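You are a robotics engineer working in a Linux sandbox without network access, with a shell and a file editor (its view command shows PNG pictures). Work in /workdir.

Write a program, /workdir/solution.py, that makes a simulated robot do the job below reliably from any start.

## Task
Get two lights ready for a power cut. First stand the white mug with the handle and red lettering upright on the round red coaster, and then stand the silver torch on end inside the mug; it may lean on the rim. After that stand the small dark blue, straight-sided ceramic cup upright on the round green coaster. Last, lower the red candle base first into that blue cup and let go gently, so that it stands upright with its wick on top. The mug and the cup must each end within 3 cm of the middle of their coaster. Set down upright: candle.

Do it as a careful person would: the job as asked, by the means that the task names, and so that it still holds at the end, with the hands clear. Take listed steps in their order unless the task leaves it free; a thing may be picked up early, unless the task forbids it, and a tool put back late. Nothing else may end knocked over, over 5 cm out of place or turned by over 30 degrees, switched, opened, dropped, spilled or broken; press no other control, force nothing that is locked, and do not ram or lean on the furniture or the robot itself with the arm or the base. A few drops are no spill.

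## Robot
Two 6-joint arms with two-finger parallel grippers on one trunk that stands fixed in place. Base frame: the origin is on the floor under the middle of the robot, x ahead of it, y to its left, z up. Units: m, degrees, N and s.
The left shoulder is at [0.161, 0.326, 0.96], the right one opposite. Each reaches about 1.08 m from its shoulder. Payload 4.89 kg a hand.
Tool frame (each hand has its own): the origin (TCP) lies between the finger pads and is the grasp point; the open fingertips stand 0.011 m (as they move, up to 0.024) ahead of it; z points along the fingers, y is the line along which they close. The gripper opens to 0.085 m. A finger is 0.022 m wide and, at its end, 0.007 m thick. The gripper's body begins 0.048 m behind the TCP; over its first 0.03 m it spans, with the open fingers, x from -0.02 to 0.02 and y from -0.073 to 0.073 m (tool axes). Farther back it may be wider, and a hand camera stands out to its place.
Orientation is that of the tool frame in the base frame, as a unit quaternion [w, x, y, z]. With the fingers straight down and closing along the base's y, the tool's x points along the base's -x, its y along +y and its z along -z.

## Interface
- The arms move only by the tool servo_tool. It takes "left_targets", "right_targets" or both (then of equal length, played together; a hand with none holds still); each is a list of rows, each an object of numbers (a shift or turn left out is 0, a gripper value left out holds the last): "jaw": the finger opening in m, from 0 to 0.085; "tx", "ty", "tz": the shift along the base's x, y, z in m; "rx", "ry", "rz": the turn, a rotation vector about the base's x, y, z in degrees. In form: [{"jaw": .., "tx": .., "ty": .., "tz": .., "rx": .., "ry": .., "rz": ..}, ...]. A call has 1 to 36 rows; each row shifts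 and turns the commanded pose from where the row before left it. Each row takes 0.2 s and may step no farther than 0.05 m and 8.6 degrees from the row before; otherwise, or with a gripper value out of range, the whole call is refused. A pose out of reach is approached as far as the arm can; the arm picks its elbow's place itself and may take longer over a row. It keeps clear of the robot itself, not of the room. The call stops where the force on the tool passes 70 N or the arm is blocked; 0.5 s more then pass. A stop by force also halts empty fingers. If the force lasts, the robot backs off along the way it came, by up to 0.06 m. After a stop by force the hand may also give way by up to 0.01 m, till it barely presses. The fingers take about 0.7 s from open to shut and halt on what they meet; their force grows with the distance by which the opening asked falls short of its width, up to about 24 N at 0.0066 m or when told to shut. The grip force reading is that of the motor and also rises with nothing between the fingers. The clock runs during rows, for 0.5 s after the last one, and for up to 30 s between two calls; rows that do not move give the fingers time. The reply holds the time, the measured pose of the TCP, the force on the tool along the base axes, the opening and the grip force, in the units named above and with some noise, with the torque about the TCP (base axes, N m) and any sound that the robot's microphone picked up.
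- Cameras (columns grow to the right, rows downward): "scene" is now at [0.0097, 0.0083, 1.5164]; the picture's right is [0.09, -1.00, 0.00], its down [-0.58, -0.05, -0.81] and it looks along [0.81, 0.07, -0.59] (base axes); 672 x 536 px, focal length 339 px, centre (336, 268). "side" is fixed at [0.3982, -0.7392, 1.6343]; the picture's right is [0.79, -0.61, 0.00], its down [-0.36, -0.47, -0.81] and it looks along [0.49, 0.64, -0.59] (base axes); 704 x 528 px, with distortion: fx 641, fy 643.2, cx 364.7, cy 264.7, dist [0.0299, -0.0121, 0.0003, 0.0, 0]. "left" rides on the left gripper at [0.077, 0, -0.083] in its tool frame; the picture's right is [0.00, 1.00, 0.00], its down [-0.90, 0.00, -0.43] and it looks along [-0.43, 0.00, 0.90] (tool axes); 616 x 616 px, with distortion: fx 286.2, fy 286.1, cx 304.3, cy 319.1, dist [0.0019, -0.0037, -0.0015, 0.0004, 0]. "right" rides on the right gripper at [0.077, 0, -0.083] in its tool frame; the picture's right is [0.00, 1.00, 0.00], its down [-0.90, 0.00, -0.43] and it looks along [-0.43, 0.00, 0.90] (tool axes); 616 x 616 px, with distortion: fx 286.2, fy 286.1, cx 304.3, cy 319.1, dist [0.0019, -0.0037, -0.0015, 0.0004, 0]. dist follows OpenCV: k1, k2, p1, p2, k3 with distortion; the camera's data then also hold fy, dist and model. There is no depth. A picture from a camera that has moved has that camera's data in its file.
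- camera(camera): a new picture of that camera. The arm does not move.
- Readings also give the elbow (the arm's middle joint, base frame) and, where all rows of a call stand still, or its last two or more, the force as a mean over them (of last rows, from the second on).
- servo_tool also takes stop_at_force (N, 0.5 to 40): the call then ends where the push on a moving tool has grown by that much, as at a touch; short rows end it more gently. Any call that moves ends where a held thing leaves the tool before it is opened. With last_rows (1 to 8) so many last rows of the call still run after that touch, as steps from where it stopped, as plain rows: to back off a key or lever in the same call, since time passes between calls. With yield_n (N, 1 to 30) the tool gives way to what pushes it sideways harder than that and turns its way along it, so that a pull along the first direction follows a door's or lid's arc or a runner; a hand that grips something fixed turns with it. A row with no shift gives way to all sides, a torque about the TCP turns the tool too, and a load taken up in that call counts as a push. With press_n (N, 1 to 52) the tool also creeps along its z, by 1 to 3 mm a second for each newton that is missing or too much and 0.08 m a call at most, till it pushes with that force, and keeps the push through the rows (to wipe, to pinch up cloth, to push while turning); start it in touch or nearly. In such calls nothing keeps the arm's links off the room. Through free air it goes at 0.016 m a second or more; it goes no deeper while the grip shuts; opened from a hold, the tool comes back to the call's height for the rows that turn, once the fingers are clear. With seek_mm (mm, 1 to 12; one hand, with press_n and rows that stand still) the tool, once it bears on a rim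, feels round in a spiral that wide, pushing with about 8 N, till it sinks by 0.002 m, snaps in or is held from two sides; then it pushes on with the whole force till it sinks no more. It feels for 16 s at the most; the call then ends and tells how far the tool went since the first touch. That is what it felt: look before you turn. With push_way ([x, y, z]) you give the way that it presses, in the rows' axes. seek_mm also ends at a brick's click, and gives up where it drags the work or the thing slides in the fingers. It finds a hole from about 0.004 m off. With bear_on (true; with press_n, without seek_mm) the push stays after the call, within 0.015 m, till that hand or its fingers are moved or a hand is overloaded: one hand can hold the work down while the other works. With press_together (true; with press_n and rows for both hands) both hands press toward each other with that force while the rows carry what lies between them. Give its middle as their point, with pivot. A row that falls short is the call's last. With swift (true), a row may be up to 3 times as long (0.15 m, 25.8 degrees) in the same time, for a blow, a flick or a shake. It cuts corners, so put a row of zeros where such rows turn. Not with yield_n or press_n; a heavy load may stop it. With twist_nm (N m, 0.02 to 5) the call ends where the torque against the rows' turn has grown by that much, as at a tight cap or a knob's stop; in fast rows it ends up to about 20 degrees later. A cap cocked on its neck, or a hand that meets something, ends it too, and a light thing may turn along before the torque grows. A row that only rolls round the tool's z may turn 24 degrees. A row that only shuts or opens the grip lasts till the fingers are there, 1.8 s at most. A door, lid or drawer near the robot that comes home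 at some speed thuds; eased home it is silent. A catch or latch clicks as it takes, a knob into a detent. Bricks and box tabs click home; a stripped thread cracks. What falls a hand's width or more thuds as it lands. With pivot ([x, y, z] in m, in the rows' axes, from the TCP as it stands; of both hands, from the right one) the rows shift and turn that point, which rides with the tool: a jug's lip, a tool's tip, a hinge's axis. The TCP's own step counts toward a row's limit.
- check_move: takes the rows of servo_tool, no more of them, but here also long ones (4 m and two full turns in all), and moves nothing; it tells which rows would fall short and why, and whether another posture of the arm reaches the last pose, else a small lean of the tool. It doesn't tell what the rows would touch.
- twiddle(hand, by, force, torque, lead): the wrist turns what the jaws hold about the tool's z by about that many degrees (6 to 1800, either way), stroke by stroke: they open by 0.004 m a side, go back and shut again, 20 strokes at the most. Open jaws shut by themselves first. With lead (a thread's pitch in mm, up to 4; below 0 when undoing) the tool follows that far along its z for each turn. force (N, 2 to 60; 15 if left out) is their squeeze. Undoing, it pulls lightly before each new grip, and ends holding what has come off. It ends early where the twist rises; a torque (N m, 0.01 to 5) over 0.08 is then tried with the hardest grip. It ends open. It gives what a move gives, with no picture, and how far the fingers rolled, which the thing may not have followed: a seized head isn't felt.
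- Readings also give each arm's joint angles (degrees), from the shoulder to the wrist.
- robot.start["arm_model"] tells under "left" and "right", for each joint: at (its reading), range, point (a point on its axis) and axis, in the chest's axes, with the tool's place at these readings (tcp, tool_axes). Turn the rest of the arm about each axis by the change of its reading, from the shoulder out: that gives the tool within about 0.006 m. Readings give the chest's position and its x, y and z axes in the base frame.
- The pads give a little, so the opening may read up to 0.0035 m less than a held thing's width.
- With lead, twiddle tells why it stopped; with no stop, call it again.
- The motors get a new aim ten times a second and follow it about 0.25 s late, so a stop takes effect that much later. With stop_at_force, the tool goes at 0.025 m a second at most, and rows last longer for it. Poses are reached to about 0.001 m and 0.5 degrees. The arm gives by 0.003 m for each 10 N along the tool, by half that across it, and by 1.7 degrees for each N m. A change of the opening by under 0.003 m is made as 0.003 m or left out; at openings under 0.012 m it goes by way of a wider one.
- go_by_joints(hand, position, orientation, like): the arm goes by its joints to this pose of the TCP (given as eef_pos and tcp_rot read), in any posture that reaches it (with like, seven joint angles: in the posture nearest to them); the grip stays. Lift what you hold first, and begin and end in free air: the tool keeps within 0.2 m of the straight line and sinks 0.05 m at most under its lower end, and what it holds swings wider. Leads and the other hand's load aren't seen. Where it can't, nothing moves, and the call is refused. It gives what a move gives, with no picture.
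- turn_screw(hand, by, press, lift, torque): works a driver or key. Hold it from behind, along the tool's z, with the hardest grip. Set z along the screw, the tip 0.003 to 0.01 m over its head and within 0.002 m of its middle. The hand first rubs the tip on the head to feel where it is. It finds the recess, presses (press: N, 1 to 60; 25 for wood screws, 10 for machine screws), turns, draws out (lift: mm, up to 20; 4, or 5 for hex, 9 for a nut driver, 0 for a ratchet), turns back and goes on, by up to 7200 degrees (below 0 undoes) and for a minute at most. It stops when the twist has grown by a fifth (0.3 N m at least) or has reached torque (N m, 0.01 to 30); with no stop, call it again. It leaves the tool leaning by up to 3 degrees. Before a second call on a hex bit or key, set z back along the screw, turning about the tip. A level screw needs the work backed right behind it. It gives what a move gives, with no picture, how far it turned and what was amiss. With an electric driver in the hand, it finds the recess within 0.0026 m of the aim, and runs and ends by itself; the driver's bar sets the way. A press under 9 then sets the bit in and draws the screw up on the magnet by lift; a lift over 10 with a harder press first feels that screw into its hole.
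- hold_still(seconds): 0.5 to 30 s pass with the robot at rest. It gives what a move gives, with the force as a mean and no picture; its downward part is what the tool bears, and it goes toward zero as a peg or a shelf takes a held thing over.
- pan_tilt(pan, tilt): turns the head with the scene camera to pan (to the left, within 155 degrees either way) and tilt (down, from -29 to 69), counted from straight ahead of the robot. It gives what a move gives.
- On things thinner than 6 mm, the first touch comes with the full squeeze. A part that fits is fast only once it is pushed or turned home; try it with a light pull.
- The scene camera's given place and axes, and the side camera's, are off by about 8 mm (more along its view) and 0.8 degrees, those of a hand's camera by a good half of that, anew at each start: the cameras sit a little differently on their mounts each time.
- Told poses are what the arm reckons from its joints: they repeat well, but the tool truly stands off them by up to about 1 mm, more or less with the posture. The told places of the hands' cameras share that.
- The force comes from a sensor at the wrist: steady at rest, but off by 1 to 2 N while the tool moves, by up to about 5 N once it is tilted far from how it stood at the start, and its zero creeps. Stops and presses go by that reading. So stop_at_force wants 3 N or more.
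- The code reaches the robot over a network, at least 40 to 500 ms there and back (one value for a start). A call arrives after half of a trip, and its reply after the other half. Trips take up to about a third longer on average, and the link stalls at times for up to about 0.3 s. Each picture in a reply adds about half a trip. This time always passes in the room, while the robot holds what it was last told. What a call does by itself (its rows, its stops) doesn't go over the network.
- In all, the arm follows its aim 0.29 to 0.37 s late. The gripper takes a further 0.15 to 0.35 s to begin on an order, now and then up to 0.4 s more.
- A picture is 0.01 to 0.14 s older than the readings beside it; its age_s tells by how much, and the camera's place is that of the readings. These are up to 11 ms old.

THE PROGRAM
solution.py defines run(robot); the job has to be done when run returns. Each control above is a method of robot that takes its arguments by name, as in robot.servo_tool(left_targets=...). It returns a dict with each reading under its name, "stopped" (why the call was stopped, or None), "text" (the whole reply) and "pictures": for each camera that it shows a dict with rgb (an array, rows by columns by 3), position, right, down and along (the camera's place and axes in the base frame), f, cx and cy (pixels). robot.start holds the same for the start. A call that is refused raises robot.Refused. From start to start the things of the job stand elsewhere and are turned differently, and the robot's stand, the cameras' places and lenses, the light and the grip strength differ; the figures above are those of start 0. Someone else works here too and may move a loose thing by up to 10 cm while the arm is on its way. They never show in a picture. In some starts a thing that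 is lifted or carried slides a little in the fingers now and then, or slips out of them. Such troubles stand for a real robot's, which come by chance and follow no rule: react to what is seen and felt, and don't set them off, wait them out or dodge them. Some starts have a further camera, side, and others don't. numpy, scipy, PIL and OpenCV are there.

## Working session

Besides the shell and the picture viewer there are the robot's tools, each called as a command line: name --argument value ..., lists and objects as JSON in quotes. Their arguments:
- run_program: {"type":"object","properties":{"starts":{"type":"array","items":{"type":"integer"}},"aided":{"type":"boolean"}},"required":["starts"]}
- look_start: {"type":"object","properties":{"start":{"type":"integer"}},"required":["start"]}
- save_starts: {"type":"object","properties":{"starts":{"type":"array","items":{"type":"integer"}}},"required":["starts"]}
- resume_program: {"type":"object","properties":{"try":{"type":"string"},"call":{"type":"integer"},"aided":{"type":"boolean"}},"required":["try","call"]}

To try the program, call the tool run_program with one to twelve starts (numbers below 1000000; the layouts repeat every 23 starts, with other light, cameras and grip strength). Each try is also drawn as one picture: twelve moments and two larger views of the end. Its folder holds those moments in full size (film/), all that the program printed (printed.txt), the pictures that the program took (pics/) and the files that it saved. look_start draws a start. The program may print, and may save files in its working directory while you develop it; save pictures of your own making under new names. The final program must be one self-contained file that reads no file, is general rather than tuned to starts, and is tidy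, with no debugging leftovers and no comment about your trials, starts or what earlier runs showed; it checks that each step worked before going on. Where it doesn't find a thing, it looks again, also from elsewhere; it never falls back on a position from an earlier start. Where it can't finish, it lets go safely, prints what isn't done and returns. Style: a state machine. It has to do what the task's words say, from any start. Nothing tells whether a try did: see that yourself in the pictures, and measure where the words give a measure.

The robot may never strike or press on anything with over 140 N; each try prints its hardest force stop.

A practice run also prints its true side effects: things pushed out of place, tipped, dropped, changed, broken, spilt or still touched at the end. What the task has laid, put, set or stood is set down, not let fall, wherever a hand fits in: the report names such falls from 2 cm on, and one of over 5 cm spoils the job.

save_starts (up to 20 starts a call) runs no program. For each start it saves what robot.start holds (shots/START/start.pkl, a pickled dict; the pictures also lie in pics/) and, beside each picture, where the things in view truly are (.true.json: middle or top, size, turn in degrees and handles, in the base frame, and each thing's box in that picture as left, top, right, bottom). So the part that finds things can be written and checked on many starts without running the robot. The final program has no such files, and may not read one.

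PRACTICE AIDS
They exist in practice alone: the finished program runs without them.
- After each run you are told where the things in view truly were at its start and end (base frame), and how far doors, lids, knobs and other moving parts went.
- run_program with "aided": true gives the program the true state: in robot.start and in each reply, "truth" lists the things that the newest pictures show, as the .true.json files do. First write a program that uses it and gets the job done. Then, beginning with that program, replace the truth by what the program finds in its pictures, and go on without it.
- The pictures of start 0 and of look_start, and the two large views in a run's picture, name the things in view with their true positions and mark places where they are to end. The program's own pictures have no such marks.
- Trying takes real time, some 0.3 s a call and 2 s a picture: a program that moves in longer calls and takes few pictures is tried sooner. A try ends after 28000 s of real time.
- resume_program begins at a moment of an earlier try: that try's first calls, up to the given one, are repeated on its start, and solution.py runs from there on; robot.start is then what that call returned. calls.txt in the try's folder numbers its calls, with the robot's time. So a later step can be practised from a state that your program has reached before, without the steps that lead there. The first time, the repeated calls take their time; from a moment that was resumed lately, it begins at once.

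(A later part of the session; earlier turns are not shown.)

```bash
cd /workdir && cat parts/p2_world.py
```

```text
# ---------------------------------------------------------------- the things of the job

@dataclass(frozen=True, eq=False)
class Shape:
    """A round thing: its radius at several heights over its foot, and its wall and floor if it is hollow."""
    name: str
    colour: str
    heights: tuple
    radii: tuple
    wall: float = 0.0
    floor: float = 0.0

    @property
    def height(self):
        return self.heights[-1]

    @property
    def radius(self):
        return max(self.radii)

    def radius_at(self, height):
        return np.interp(height, self.heights, self.radii)

    def balls(self, size=0.008):
        """Balls in the thing's own frame that line its surface."""
        size = min(size, self.height / 2)
        height, angle = grid(np.linspace(size, self.height - size, int(self.height / 0.025) + 2),
                             np.linspace(0, 2 * np.pi, int(self.radius / 0.004) + 1, endpoint=False))
        centres = level(angle) * (self.radius_at(height) - size)[:, None] + UP * height[:, None]
        if self is MUG:
            centres = np.vstack([centres, HANDLE])
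        return np.c_[centres, np.full(len(centres), size)]


MUG = Shape("white mug", "white", (0, 0.008, 0.098), (0.034, 0.039, 0.04), wall=0.003, floor=0.006)
TORCH = Shape("torch", "silver", (0, 0.105, 0.123, 0.167), (0.0145, 0.0145, 0.022, 0.022))
CUP = Shape("blue cup", "blue", (0, 0.045), (0.038, 0.042), wall=0.004, floor=0.004)
CANDLE = Shape("candle", "red", (0, 0.09), (0.026, 0.026))
RED_COASTER = Shape("red coaster", "red", (0, 0.006), (0.046, 0.046), floor=0.006)
GREEN_COASTER = Shape("green coaster", "green", (0, 0.006), (0.046, 0.046), floor=0.006)
SPOT = Shape("free spot", "", (0, 0), (0.04, 0.04))
COASTERS = (RED_COASTER, GREEN_COASTER)
SHAPES = (CUP, CANDLE, GREEN_COASTER, RED_COASTER, MUG, TORCH)
STEPS = ((MUG, RED_COASTER), (TORCH, MUG), (CUP, GREEN_COASTER), (CANDLE, CUP))
HANDLE = np.array([(0.052, 0, 0.022), (0.066, 0, 0.027), (0.073, 0, 0.04), (0.073, 0, 0.055), (0.072, 0, 0.069),
                   (0.065, 0, 0.079), (0.052, 0, 0.082)])


@dataclass(eq=False)
class Thing:
    """A shape at a pose: the origin is the middle of its foot, z its axis, x the way to a handle."""
    shape: Shape
    pose: np.ndarray

    @property
    def foot(self):
        return origin(self.pose)

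    @property
    def axis(self):
        return self.pose[:3, 2]

    @property
    def middle(self):
        return self.foot + self.axis * self.shape.height / 2

    @property
    def lean(self):
        return np.arccos(np.clip(self.axis[2], -1, 1))

    @property
    def lies(self):
        return abs(self.axis[2]) < np.cos(50 * DEG)

    @property
    def low_end(self):
        return self.foot + self.axis * self.shape.height * (self.axis[2] < 0)

    def balls(self):
        return place_balls(self.pose, self.shape.balls())

    def handle(self):
        if self.shape is not MUG:
            return []
        return [Box(shifted(self.pose, self.pose[:3, :3] @ (0.06, 0, 0.052)), np.array([0.02, 0.006, 0.036]))]

    def body(self):
        wick = 0.008 * (self.shape is CANDLE)
        return Rod(self.foot, self.foot + self.axis * (self.shape.height + wick), self.shape.radius)

    def solids(self):
        return [self.body()] + self.handle()


# ---------------------------------------------------------------- the kitchen

WORKTOP = 0.91
TRAY = ((0.165, 0.33), (-0.285, -0.055), (0, 0.039))
TRAY_FRONT = np.array([(0.218, -0.165, 0.039)])
FREE_TOP = ((0.0, 0.62), (-0.93, 0.0))
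FURNITURE = {
    "worktop": ((0, 0.7), (-3, 0), (-0.9, 0)),
    "drip tray": TRAY,
    "fridge": ((-0.085, 0.7), (-0.01, 1.3), (-0.9, 1.3)),
    "wall": ((0.61, 0.9), (-3, 0), (0, 1.3)),
    "tilted window": ((0.52, 0.7), (-1.5, -0.25), (0.35, 1.3)),
    "machine": ((0.315, 0.6), (-0.295, -0.045), (0, 0.38)),
    "machine's panel": ((0.287, 0.4), (-0.285, -0.05), (0.2, 0.34)),
    "machine's knobs": ((0.267, 0.3), (-0.27, -0.15), (0.225, 0.28)),
    "spout": ((0.25, 0.33), (-0.21, -0.13), (0.158, 0.21)),
    "steam wand": ((0.228, 0.3), (-0.345, -0.322), (0.1, 0.2)),
    "steam pipe": ((0.24, 0.33), (-0.335, -0.28), (0.18, 0.22)),
    "glasses": ((0.41, 0.62), (-0.415, -0.33), (0, 0.15)),
    "front glass": ((0.44, 0.62), (-0.49, -0.41), (0, 0.085)),
    "beakers": ((0.515, 0.62), (-0.62, -0.46), (0, 0.16)),
    "stacked cups": ((0.515, 0.62), (-0.74, -0.645), (0, 0.205)),
    "tap": ((0.25, 0.62), (-1.3, -1.07), (0, 0.55)),
    "dishes": ((0.1, 0.62), (-1.8, -1.15), (0, 0.14)),
    "island": ((-2.3, -1.35), (-2.6, -0.3), (-0.9, 0.35)),
}


class Kitchen:
    """The furniture, as boxes in the frame of the worktop's corner at the fridge: x in, y left, z up."""

    def __init__(self, frame):
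        self.frame = frame
        self.inward = frame[:3, 0]
        self.boxes = {name: self.box(span) for name, span in FURNITURE.items()}

    def box(self, span):
        return Box(shifted(self.frame, self.frame[:3, :3] @ np.mean(span, 1)), np.ptp(span, axis=1) / 2)

    def local(self, points):
        return (points - origin(self.frame)) @ self.frame[:3, :3]

    def solids(self, without=()):
        return [box for name, box in self.boxes.items() if name not in without]

    def on_tray(self, points):
        spot, span = self.local(points)[..., :2], np.array(TRAY[:2])
        return ((spot > span[:, 0]) & (spot < span[:, 1])).all(-1)

    def top_at(self, points):
        return WORKTOP + TRAY[2][1] * self.on_tray(points)

    def spots(self, spacing, room=0.012):
        """Points on the worktop and the drip tray with this much room round them."""
        x, y = grid(*(np.arange(low, high, spacing) for low, high in FREE_TOP))
        points = apply(self.frame, np.c_[x, y, np.zeros(len(x))])
        points[:, 2] = self.top_at(points)
        balls = np.c_[points + 0.03 * UP, np.full(len(x), room)][:, None]
        return points[gaps_to(self.solids(("worktop", "drip tray")), balls).min(-1) > 0]


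# ---------------------------------------------------------------- routes

MARGIN = 0.02


def crowding(gap):
    """A cost that grows as a clearance shrinks, and is infinite where there is none."""
    return np.where(gap > 0.002, 0.5 * np.maximum(0, 1 - gap / 0.03) ** 2, np.inf)


class Space:
    """Where one arm can go among the given solids, with its fingers at an opening and maybe a load."""

    def __init__(self, arm, solids, jaw, load=None):
        self.arm, self.solids = arm, solids
        self.hand = hand_balls(jaw) if load is None else np.vstack([hand_balls(jaw), load])

    def gaps(self, q):
        """The clearance of each posture from each solid and from the arm itself; -1 if it is out of reach."""
        gaps = np.full(q.shape[:-1] + (len(self.solids) + 1,), -1.0)
        valid = ~np.isnan(q[..., 0])
        hand = place_balls(self.arm.pose(q[valid]), self.hand)
        balls = np.concatenate([self.arm.link_balls(q[valid]), hand], -2)
        gaps[valid] = np.c_[gaps_to(self.solids, balls), self.arm.own_gap(q[valid], hand)]
        return gaps

    def cost(self, *stages):
        """How awkward it is to pass through these poses; infinite if one is out of reach or touches something."""
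        q = self.arm.solve(np.array(stages))
        q[:, np.isnan(q).any((0, -1))] = np.nan
        strain = self.arm.strain(q).max(0) + 0.2 * np.cos(q[0, ..., 4]) ** 2
        return np.nan_to_num(strain) + crowding(self.gaps(q).min((0, -1)))

    def gaps_along(self, poses):
        """The clearances at each pose of a path; -1 throughout if the joints cannot follow it."""
        q = self.arm.solve(poses)
        if np.isnan(q).any() or np.abs(np.diff(q, axis=0)).max() > 20 * DEG:
            q[:] = np.nan
        return self.gaps(q)

    def route(self, start, goal, keep_level=False):
        """Corner poses of a short, clear way from start to goal, or None. Margins shrink near a tight end."""
        ends = np.array([start, goal])
        end_gaps = self.gaps(self.arm.solve(ends))
        if end_gaps.min() <= -1:
            return None

        def needed(poses):
            away = norm(origin(poses)[:, None] - origin(ends))[..., None]
            return np.minimum(MARGIN, (end_gaps - 0.002 + 0.2 * away).min(1))

        def passable(a, b):
            poses = line_between(a, b, 0.012)
            return (self.gaps_along(poses) >= needed(poses)).all()

        if passable(start, goal):
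            return [goal]
        for spread in (0.05, 0.12):
            nodes = self._waypoints(ends, spread, keep_level)
            nodes = nodes[(self.gaps(self.arm.solve(nodes)) >= needed(nodes)).all(-1)]
            corners = self._search(np.concatenate([ends, nodes]), passable)
            if corners is not None:
                return corners
        return None

    def _waypoints(self, ends, spread, keep_level, count=260):
        """Poses to try a way through: over and behind both ends, and scattered between them."""
        random = np.random.default_rng(0)
        near = [shifted(end, UP * rise - unit(end[:3, 2] * (1, 1, 0)) * back) for end in ends
                for rise in (0, 0.02, 0.05, 0.1, 0.17) for back in (0, 0.06, 0.14) if rise or back]
        q, share = self.arm.solve(ends), random.uniform(0, 1, (count, 1))
        poses = self.arm.pose(q[0] + share * (q[1] - q[0]))
        turns = random.normal(0, 2 * spread, (count, 3))
        if keep_level:
            poses[:, :3, :3] = ends[0, :3, :3]
            turns = UP * (turns + share * turn_between(*ends))
        poses[:, :3, :3] = Rotation.from_rotvec(turns).as_matrix() @ poses[:, :3, :3]
        scatter = random.normal(0, spread, (count, 3))
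        scatter[:, 2] = np.abs(scatter[:, 2])
        return np.concatenate([near, shifted(poses, scatter)])

    def _search(self, nodes, passable, patience=250):
        """The shortest way from node 0 to node 1; a leg is tested only when such a way uses it."""
        q, place = self.arm.solve(nodes), origin(nodes)
        length = norm(place[:, None] - place) + 0.1 * norm(q[:, None] - q)
        cost = length + 0.02 + 0.3 * length ** 2
        tested = set()
        for _ in range(patience):
            _, before = dijkstra(cost, indices=1, return_predecessors=True)
            way = [0]
            while way[-1] > 1 or way == [0]:
                way.append(before[way[-1]])
            if way[-1] != 1:
                return None
            for a, b in zip(way, way[1:]):
                if (a, b) not in tested and not passable(nodes[a], nodes[b]):
                    cost[a, b] = cost[b, a] = np.inf
                    break
                tested.add((a, b))
            else:
                return list(nodes[way[1:]])
        return None


# ---------------------------------------------------------------- grasps and set-downs

HEADINGS = np.arange(0, 360, 10) * DEG
STANDOFF = 0.1
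DRAG_COST = 1.8


@dataclass(eq=False)
class Grip:
    """A way to hold a shape: the tool's pose in the shape's frame, and the openings before and while holding."""
    pose: np.ndarray
    approach_jaw: float
    widths: tuple
    cost: float


def rim_grips(shape):
    """One finger inside the wall and one outside, with the part of the pads under the rim centred on the wall."""
    for tilt, side, flip in itertools.product(np.array([0, 15, 30, 40, 48, 55, 62]) * DEG, (-1, 1), (1, -1)):
        depth = np.interp(tilt, (30 * DEG, 62 * DEG), (0.028, 0.018))
        behind = min(depth * np.tan(tilt), 0.0375 * np.sin(tilt))
        ahead = min(depth / max(np.tan(tilt), 1e-6), 0.022 * np.cos(tilt))
        corner = np.array([(behind - ahead) / 2, side * (shape.radius - 0.003), shape.height - depth])
        pose = tool_pose(corner, 0.0, tilt, flip)
        pose = shifted(pose, -0.024 * pose[:3, 2] - 0.011 * flip * pose[:3, 0])
        yield Grip(pose, 0.03, (0.0015, 0.024), 0.5 * (flip < 0) + (max(tilt - 25 * DEG, 0) / (35 * DEG)) ** 2)


def body_grips(thing, height, tilts, best_tilt, extra_cost=0.0):
    """Both fingers outside, at a height on the axis; a lying thing is taken a little above its axis."""
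    shape = thing.shape
    width, above = 2 * shape.radius_at(height), (0.028 - shape.radius) * thing.lies
    end = end_down(shape, height)
    for tilt, flip in itertools.product(tilts, (1, -1)):
        pose = end @ tool_pose(np.array([-above, 0, max(height, shape.height - height)]), 0.0, tilt * DEG, flip)
        yield Grip(pose, min(width + 0.035, OPEN), (width - 0.01, width + 0.012),
                   extra_cost + 0.5 * (flip < 0) + 0.5 * ((tilt - best_tilt) / 30) ** 2)


def handle_grips():
    """The fingertips round the upright bar of the mug's handle."""
    for aside, tilt in itertools.product(range(-60, 61, 12), (35, 48, 60, 72)):
        pose = backed(tool_pose(HANDLE[2:4].mean(0), (180 + aside) * DEG, tilt * DEG), 0.008)
        yield Grip(pose, 0.036, (0.005, 0.024), DRAG_COST + 0.3 * (aside / 60) ** 2 + 0.2 * ((tilt - 58) / 25) ** 2)


def grips_for(thing):
    if thing.shape.wall:
        return list(rim_grips(thing.shape))
    if thing.shape is TORCH:
        tilts = (32, 40, 48, 56, 64, 72, 80)
        return [*body_grips(thing, 0.138, tilts, 52), *body_grips(thing, 0.045, tilts, 52, extra_cost=0.8)]
    return list(body_grips(thing, 0.068, (0, 15, 30, 40, 48, 55, 62, 70), 50 if thing.lies else 20))


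def end_down(shape, held_at):
    """The pose of a shape that stands on the end farther from the fingers; only the torch may go head down."""
    if shape is TORCH and held_at < shape.height / 2:
        return make_pose(UP * shape.height, X, -UP)
    return np.eye(4)


def spun(pose, angles):
    """A pose turned about its own z by each of the angles."""
    return pose @ make_pose(np.zeros(3), level(np.asarray(angles)), UP)


def backed(pose, distance):
    return shifted(pose, -distance * pose[..., :3, 2])


def seat(support):
    """Where the foot of a thing belongs on a coaster, in the mug or in the cup."""
    return support.foot + support.axis * support.shape.floor


def hover_height(support):
    return 0.025 + support.shape.height - support.shape.floor


def rest_poses(shape, load, support):
    """Poses, one for each heading, in which a held thing can be left; on the bare worktop the torch lies."""
    unload = np.linalg.inv(load)
    frames = spun(make_pose(seat(support), X, UP), HEADINGS)
    if shape is TORCH and support.shape is SPOT:
        up = unit(unload[:3, 2] * (-1, -1, 0))
        return frames @ np.linalg.inv(make_pose(UP * shape.height / 2 - up * shape.radius, UP, up))
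    return frames @ end_down(shape, unload[2, 3])


@dataclass(eq=False)
class Plan:
    """Which arm takes which thing how, and where it leaves it; pick and put are poses of the tool."""
    cost: float
    arm: Arm
    grip: Grip
    thing: Thing
    support: Thing
    pick: np.ndarray
    put: np.ndarray
    drag: bool = False


class Planner:
    """Chooses how to take one thing and how to set it down, among the furniture and the other things."""

    def __init__(self, kitchen, things, shape):
        self.kitchen, self.shape, self.thing = kitchen, shape, things[shape]
        self.others = [thing for thing in things.values() if thing.shape is not shape]
        self.solids = kitchen.solids() + [solid for thing in self.others for solid in thing.solids()]

    def way_out(self, pick):
        """Poses that bring the held thing clear: level from under the spout, or else straight up."""
        foot = self.thing.low_end
        if self.kitchen.on_tray(foot):
            lifted = shifted(pick, 0.005 * UP)
            return [lifted, shifted(lifted, self.kitchen.inward * (TRAY[0][0] - 0.035 - self.kitchen.local(foot)[0]))]
        rims = [hover_height(other) for other in self.others if norm(other.foot - foot) < other.shape.radius]
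        return [shifted(pick, max([0.03] + rims) * UP)]

    def pick_space(self, arm, grip, drag=False):
        """The hand has to stay clear of the part of the mug that it does not take."""
        return Space(arm, self.solids + ([self.thing.body()] if drag else self.thing.handle()), grip.approach_jaw)

    def best_pick(self, arm, grip):
        spins = [heading(-UP @ self.thing.pose[:3, :3])] if self.thing.lies else HEADINGS
        picks = spun(self.thing.pose, spins) @ grip.pose
        cost = self.pick_space(arm, grip).cost(picks, backed(picks, STANDOFF / 2), backed(picks, STANDOFF))
        cost[np.isnan(arm.solve(self.way_out(picks)[-1])[:, 0])] = np.inf
        return cost.min(), picks[cost.argmin()]

    def puts(self, arm, grip, load, support):
        """The costs and tool poses of all ways to leave the load (the thing's pose in the tool frame) on a support."""
        rests = rest_poses(self.shape, load, support)
        puts, rise = rests @ np.linalg.inv(load), hover_height(support) * UP
        cost = Space(arm, self.solids, grip.approach_jaw).cost(puts, shifted(puts, rise), backed(puts, STANDOFF))
        beside = self.kitchen.solids(("worktop",)) + [
            solid for other in self.others if other.shape not in COASTERS + (support.shape,) for solid in other.solids()]
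        return cost + crowding(gaps_to(beside, place_balls(rests, self.shape.balls())).min(-1)), puts

    def free_spots(self):
        """Places on the worktop with room for the thing, the nearest first."""
        spots, room = self.kitchen.spots(0.06), self.shape.height / 2 + 0.03
        inside = self.kitchen.local(spots)[:, :2] - np.array(FREE_TOP)[:, 0]
        balls = np.c_[spots + 0.003 * UP, np.full(len(spots), room)][:, None]
        spots = spots[(gaps_to(self.solids[1:], balls).min(-1) > 0) & (inside.min(-1) > room)]
        return [Thing(SPOT, make_pose(spot, X, UP)) for spot in spots[np.argsort(norm(spots - self.thing.foot))]]

    def plans(self, arms, support):
        """Ways to bring the thing to the support, the easiest first; or else to a spot from where that is possible."""
        takers, givers, plans = [], [], []
        for arm, grip in itertools.product(arms, grips_for(self.thing)):
            cost, pick = self.best_pick(arm, grip)
            load = np.linalg.inv(pick) @ self.thing.pose
            costs, puts = self.puts(arm, grip, load, support)
            plans.append(Plan(grip.cost + cost + costs.min(), arm, grip, self.thing, support, pick, puts[costs.argmin()]))
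            takers += [(plans[-1], load, grip.cost + cost)] * bool(np.isfinite(cost))
            givers += [(plans[-1], load, grip.cost + costs.min())] * bool(np.isfinite(costs.min()))
        if takers and givers and not any(np.isfinite(plan.cost) for plan in plans):
            plans = [plan for spot in self.free_spots()[:12] for plan in self._by_way_of(spot, takers, givers)]
        plans += self._drags(arms)
        return sorted((plan for plan in plans if np.isfinite(plan.cost)), key=lambda plan: plan.cost)

    def _drags(self, arms):
        """Ways to draw the mug by its handle to the front of the drip tray, where its rim is easier to take."""
        spot = Thing(SPOT, make_pose(apply(self.kitchen.frame, TRAY_FRONT)[0], X, UP))
        shift = (spot.foot - self.thing.foot) * (1, 1, 0)
        if self.shape is MUG and self.kitchen.on_tray(self.thing.foot) and norm(shift) > 0.015:
            for arm, grip in itertools.product(arms, handle_grips()):
                pick = self.thing.pose @ grip.pose
                way = np.array([backed(pick, back) for back in (0, STANDOFF / 2, STANDOFF)])[:, None]
                cost = (self.pick_space(arm, grip, drag=True).cost(*way)
                        + Space(arm, self.solids, grip.approach_jaw).cost(*shifted(way, shift)))[0] / 2
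                yield Plan(grip.cost + cost, arm, grip, self.thing, spot, pick, shifted(pick, shift), drag=True)

    def _by_way_of(self, spot, takers, givers):
        onward = np.min([cost + self.puts(plan.arm, plan.grip, load, spot)[0] for plan, load, cost in givers], 0)
        for plan, load, cost in takers:
            costs, puts = self.puts(plan.arm, plan.grip, load, spot)
            costs += cost + (onward if self.shape is TORCH else onward.min())
            yield replace(plan, cost=costs.min(), support=spot, put=puts[costs.argmin()])
```

```bash
cd /workdir && cat parts/p3_rig.py parts/p5_job.py
```

```text
# ---------------------------------------------------------------- driving the arms

FREE, CARRYING, CLOSE, CREEP = 0.03, 0.018, 0.005, 0.0015  # paces, in metres a row
MOUNT = make_pose(np.array([0.0769, 0, -0.0839]), Y, np.array([-0.4305, 0, 0.9026]))


class Rig:
    """The robot's latest readings, and straight moves made of servo rows."""

    def __init__(self, robot):
        self.robot, self.readings = robot, robot.start
        self.arms = [Arm(name, robot.start) for name in ("left", "right")]

    def pose(self, arm):
        pose = np.eye(4)
        pose[:3, :3] = Rotation.from_quat(np.roll(self.readings[f"{arm.name}_tcp_rot"], -1)).as_matrix()
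        return shifted(pose, self.readings[f"{arm.name}_eef_pos"])

    def jaw(self, arm):
        return self.readings[f"{arm.name}_finger_gap"]

    def other(self, arm):
        return self.arms[1 - self.arms.index(arm)]

    def solids(self, arm):
        """The arm as an obstacle to the other one."""
        pose = self.pose(arm)
        links = arm.links(np.delete(self.readings[f"{arm.name}_joint angles"], 2) * DEG)
        rods = links + [(origin(backed(pose, -0.025)), origin(backed(pose, 0.14)), 0.1)]
        return [Rod(start - unit(end - start) * 0.04, end + unit(end - start) * 0.04, radius + 0.01)
                for start, end, radius in rods]

    def servo(self, arm, rows, **options):
        """Play the rows; False if the call was stopped."""
        self.readings = self.robot.servo_tool(**{f"{arm.name}_targets": rows}, **options)
        return self.readings["stopped"] is None

    def set_jaw(self, arm, opening):
        if abs(opening - self.jaw(arm)) > 0.002:
            self.servo(arm, [{"jaw": float(np.clip(opening, 0, OPEN))}])

    def move(self, arm, goal, pace, guard=None):
        """Go straight to a pose, easing in and out; with a guard (N), stop at a touch. False if stopped."""
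        start = self.pose(arm)
        whole = np.r_[origin(goal) - origin(start), turn_between(start, goal) / DEG]
        count = int(max(norm(whole[:3]) / pace, norm(whole[3:]) / min(8, 270 * pace))) + 3
        weights = np.minimum(np.minimum(np.arange(count), np.arange(count)[::-1]) + 1, 3)
        rows = [dict(zip(("tx", "ty", "tz", "rx", "ry", "rz"), (whole * weight / weights.sum()).tolist()))
                for weight in weights]
        options = {"stop_at_force": guard} if guard else {}
        return all(self.servo(arm, rows[i:i + 36], **options) for i in range(0, count, 36))


# ---------------------------------------------------------------- the job

VIEW_TARGETS = np.array([(0.25, -0.62, 0), (0.22, -0.17, 0.05), (0.1, -0.7, 0), (0.35, -0.7, 0), (0.15, -0.35, 0)])
TRIES = 8


class Trouble(Exception):
    """The job cannot go on."""


def stands_in(thing, support):
    """Whether a thing stands on its coaster, or in the mug or the cup, as its step asks."""
    off = thing.low_end - seat(support)
    if thing.shape is TORCH:
        return norm(off[:2]) < 0.03 and abs(off[2]) < 0.02 and abs(thing.axis[2]) > np.cos(35 * DEG)
    return norm(off[:2]) < 0.018 and abs(off[2]) < 0.008 and thing.lean < 10 * DEG


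class Job:
    """The state machine. Each state is a method that returns the next one, or None at the end:

    survey > choose > approach > close_in > grasp > lift > carry > aim > lower > release > retreat > choose ...
    choose goes by way of search while something is missing, and ends with inspect when every step holds.
    A miss or a loss leads to let_go and retreat; Trouble leads to give_up.
    """

    def __init__(self, robot):
        self.rig = Rig(robot)
        self.eyes = Eyes(self.rig)
        self.things = self.eyes.things
        self.plan = self.load = self.stage = self.active = None
        self.inspected = False
        self.views, self.searches, self.set_downs = [], 0, 0
        self.tries = dict.fromkeys(SHAPES, 0)

    def run(self):
        state = self.survey
        while state:
            try:
                state = state()
            except (Trouble, self.rig.robot.Refused) as reason:
                print(f"Cannot go on: {reason}.")
                state = None if state == self.give_up else self.give_up
        for shape, support in self.open_steps():
            print(f"Not done: the {shape.name} on its {support.name}.")

    # ---- what is known

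    def open_steps(self):
        return [(shape, support) for shape, support in STEPS
                if not ({shape, support} <= set(self.things) and stands_in(self.things[shape], self.things[support]))]

    def holding(self):
        low, high = self.plan.grip.widths
        return self.load is not None and low < self.rig.jaw(self.plan.arm) < high

    def look(self, arm):
        """Bring what is known up to date with a picture from this hand, the pose of a held thing included."""
        if self.load is None:
            return self.eyes.look(arm)
        shape, pose = self.plan.thing.shape, self.rig.pose(arm)
        self.things[shape] = Thing(shape, pose @ self.load)
        self.eyes.look(arm, held=shape)
        self.load = np.linalg.inv(pose) @ self.things[shape].pose

    def planner(self):
        return Planner(self.eyes.kitchen, self.things, self.plan.thing.shape)

    def space(self, arm):
        """Where an arm can go now. While a thing is missing, it could be anywhere on the worktop."""
        held = None if self.load is None else self.plan.thing.shape
        solids = self.eyes.kitchen.solids() + self.rig.solids(self.rig.other(arm))
        solids += [solid for shape, thing in self.things.items() if shape is not held for solid in thing.solids()]
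        if any(shape not in self.things for shape, _ in STEPS) and self.searches:
            solids.append(self.eyes.kitchen.box((*FREE_TOP, (0, 0.14))))
        return Space(arm, solids, self.rig.jaw(arm), held and place_balls(self.load, held.balls()))

    # ---- moves through free air

    def travel(self, arm, goal):
        """Go round the obstacles to a pose; False if there is no way or the arm was stopped."""
        loaded = self.load is not None
        keep_level = loaded and self.plan.thing.shape is not TORCH
        way = self.space(arm).route(self.rig.pose(arm), goal, keep_level)
        return way is not None and all(self.rig.move(arm, pose, CARRYING if loaded else FREE) for pose in way)

    def take_turn(self, arm):
        """Give this arm the room: park the other one as far from the work as it can be."""
        if arm is not self.active:
            self.active, idle = arm, self.rig.other(arm)
            toward, reach, height = grid(-idle.side * np.arange(30, 121, 15) * DEG, (0.38, 0.48), (0.25, 0.35))
            poses = tool_pose(idle.base + level(toward) * reach[:, None] + UP * height[:, None], toward, 0.0)
            work = apply(self.eyes.kitchen.frame, VIEW_TARGETS).mean(0)
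            cost = self.space(idle).cost(poses) - np.minimum(norm(origin(poses) - work), 0.9)
            any(self.travel(idle, poses[i]) for i in np.argsort(cost)[:4] if np.isfinite(cost[i]))

    def look_at(self, target):
        """Take a picture of a place with either hand, from a side that has not been tried yet."""
        toward, tilt, reach = grid(heading(self.eyes.kitchen.inward) + np.arange(-60, 61, 15) * DEG,
                                   np.array([0, 12, 24]) * DEG, (0.32, 0.38, 0.45))
        poses = tool_pose(np.zeros(3), toward, tilt)
        cameras = poses @ MOUNT
        poses = shifted(poses, target - origin(cameras) - reach[:, None] * cameras[:, :3, 2])
        cost = 0.3 * (1 - level(toward) @ self.eyes.kitchen.inward) + np.abs(reach - 0.38)
        for earlier in self.views:
            cost += np.maximum(0, 1 - norm(origin(poses) - earlier) / 0.15)
        options = [(c + 0.3 * (arm is not self.active) + 0.2 * norm(origin(pose) - arm.base), arm, pose)
                   for arm in self.rig.arms
                   for c, pose in zip(cost + self.clear_space(arm).cost(poses), poses) if np.isfinite(c)]
        for _, arm, pose in sorted(options, key=lambda option: option[0])[:6]:
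            self.take_turn(arm)
            self.rig.set_jaw(arm, OPEN)
            if self.travel(arm, pose):
                self.views.append(origin(pose))
                return self.look(arm)

    def clear_space(self, arm):
        kitchen = self.eyes.kitchen
        return Space(arm, kitchen.solids() + [kitchen.box((*FREE_TOP, (0, 0.17)))], OPEN)

    # ---- states

    def survey(self):
        """Find the furniture."""
        if not self.eyes.find_kitchen():
            raise Trouble("the worktop is not in sight")
        return self.choose

    def choose(self):
        """Take up the first step that does not hold."""
        steps = self.open_steps()
        if not steps:
            return None if self.inspected else self.inspect
        missing = [shape for shape in SHAPES if shape not in self.things]
        if missing and self.searches < 2 * len(VIEW_TARGETS):
            return self.search
        shape, support = steps[0]
        self.tries[shape] += 1
        self.inspected = False
        if shape in missing or support in missing:
            raise Trouble(f"the {(shape if shape in missing else support).name} is not to be found")
        if self.tries[shape] > TRIES:
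            raise Trouble(f"the {shape.name} would not go to its place")
        return self.approach

    def search(self):
        """Look where a lost thing was last seen, then at one part of the worktop after another."""
        hints = [thing.middle for shape, thing in self.eyes.lost.items() if shape not in self.things]
        self.searches += 1
        if hints and self.searches % 2:
            self.look_at(hints[0])
        else:
            self.look_at(apply(self.eyes.kitchen.frame, VIEW_TARGETS)[len(self.views) % len(VIEW_TARGETS)])
        return self.choose

    def approach(self):
        """Plan the step and bring the hand before the thing."""
        shape, support = self.open_steps()[0]
        self.searches = 0
        for plan in Planner(self.eyes.kitchen, self.things, shape).plans(self.rig.arms, self.things[support])[:6]:
            self.take_turn(plan.arm)
            self.rig.set_jaw(plan.arm, plan.grip.approach_jaw)
            if self.travel(plan.arm, backed(plan.pick, STANDOFF)):
                self.plan, self.stage = plan, STANDOFF
                return self.close_in
        self.look_at(self.things[shape].middle)
        return self.choose

    def close_in(self):
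        """Look, correct the aim and go a stage nearer. The last look is with the fingers round the thing."""
        plan = self.plan
        self.look(plan.arm)
        thing = self.things.get(plan.thing.shape)
        if thing is None:
            return self.retreat
        grip_point = np.array([(0, 0, (np.linalg.inv(plan.thing.pose) @ plan.pick)[2, 3])])
        before, now = apply(plan.thing.pose, grip_point)[0], apply(thing.pose, grip_point)[0]
        change = shifted(tipped(plan.thing.pose, thing.axis, before), now - before) @ np.linalg.inv(plan.thing.pose)
        pick = change @ plan.pick
        if norm(now - before) > (0.02 if self.stage else 0.007) or norm(turn_between(plan.pick, pick)) > 15 * DEG:
            return self.retreat
        if not self.stage:
            return self.grasp
        way = line_between(backed(pick, self.stage), pick)
        if self.planner().pick_space(plan.arm, plan.grip).gaps_along(way).min() < 0:
            return self.retreat
        self.plan, self.stage = replace(plan, thing=thing, pick=pick), self.stage - STANDOFF / 2
        arrived = all(self.rig.move(plan.arm, pose, CLOSE, guard=5) for pose in (way[0], backed(pick, self.stage)))
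        return self.close_in if arrived else self.back_out

    def grasp(self):
        plan = self.plan
        self.rig.set_jaw(plan.arm, 0)
        self.load = np.linalg.inv(self.rig.pose(plan.arm)) @ self.things[plan.thing.shape].pose
        return self.lift if self.holding() else self.let_go

    def lift(self):
        arm = self.plan.arm
        for pose in self.planner().way_out(self.rig.pose(arm)):
            if not self.rig.move(arm, pose, CLOSE, guard=12):
                break
        self.set_downs = 0
        return self.carry

    def carry(self):
        """See how the thing sits in the fingers and where its place is, and bring it over that place."""
        plan = self.plan
        self.set_downs += 1
        self.look(plan.arm)
        if not self.holding():
            return self.let_go
        supports = [] if self.set_downs > TRIES else [plan.support if plan.support.shape is SPOT
                                                      else self.things.get(plan.support.shape)]
        planner = self.planner()
        for support in itertools.chain(filter(None, supports), planner.free_spots()):
            costs, puts = planner.puts(plan.arm, plan.grip, self.load, support)
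            costs += norm(turn_between(plan.put, puts))
            for i in np.argsort(costs)[:3]:
                if not np.isfinite(costs[i]):
                    break
                self.plan = replace(plan, support=support, put=puts[i])
                hover, pose = shifted(puts[i], hover_height(support) * UP), self.rig.pose(plan.arm)
                off = origin(hover @ self.load) - origin(pose @ self.load)
                if norm(off) < 0.005 and norm(turn_between(pose, hover)) < 7 * DEG:
                    return self.lower
                way = self.space(plan.arm).route(pose, hover, plan.thing.shape is not TORCH)
                if way is not None and self.set_downs <= 2 * TRIES:
                    all(self.rig.move(plan.arm, corner, CARRYING) for corner in way)
                    return self.carry
        raise Trouble(f"there is no place for the {plan.thing.shape.name}")

    def lower(self):
        """Go down until the thing touches, and see that it stands in its place."""
        plan = self.plan
        touched = not (self.rig.move(plan.arm, shifted(plan.put, 0.008 * UP), CLOSE, guard=5)
                       and self.rig.move(plan.arm, shifted(plan.put, -0.012 * UP), CREEP, guard=4))
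        self.look(plan.arm)
        if not self.holding():
            return self.let_go
        support = plan.support if plan.support.shape is SPOT else self.things.get(plan.support.shape)
        if touched and support and (support.shape is SPOT or stands_in(self.things[plan.thing.shape], support)):
            return self.let_go
        self.rig.move(plan.arm, shifted(self.rig.pose(plan.arm), hover_height(plan.support) * UP), CLOSE, guard=12)
        return self.carry

    def let_go(self):
        """Open a little at first, so that the thing settles between the fingers."""
        arm, grip = self.plan.arm, self.plan.grip
        if self.holding():
            self.rig.set_jaw(arm, self.rig.jaw(arm) + 0.008)
        self.rig.set_jaw(arm, grip.approach_jaw)
        self.load = None
        return self.back_out

    def back_out(self):
        self.stage = 0
        return self.retreat

    def retreat(self):
        """Draw the hand back along the fingers, and look at what it has left."""
        arm = self.plan.arm
        pose = self.rig.pose(arm)
        for distance in (STANDOFF - self.stage) * np.array([1, 0.7, 0.4]):
            if distance and Space(arm, self.eyes.kitchen.solids(("worktop",)), self.rig.jaw(arm)).gaps_along(
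                    line_between(pose, backed(pose, distance)))[-1].min() > 0:
                self.rig.move(arm, backed(pose, distance), CLOSE, guard=8)
                self.look(arm)
                break
        return self.choose

    def inspect(self):
        """Look over the finished work once more, with the hand well clear of it."""
        self.inspected, self.searches = True, 0
        self.look_at(np.mean([self.things[shape].middle for shape, _ in STEPS], 0))
        return self.choose

    def give_up(self):
        """Put down whatever is held, where it is, and draw the hand back."""
        if self.load is not None:
            arm = self.plan.arm
            self.rig.move(arm, shifted(self.rig.pose(arm), -0.25 * UP), CLOSE / 2, guard=4)
            self.let_go()()
            self.retreat()


def run(robot):
    Job(robot).run()
```

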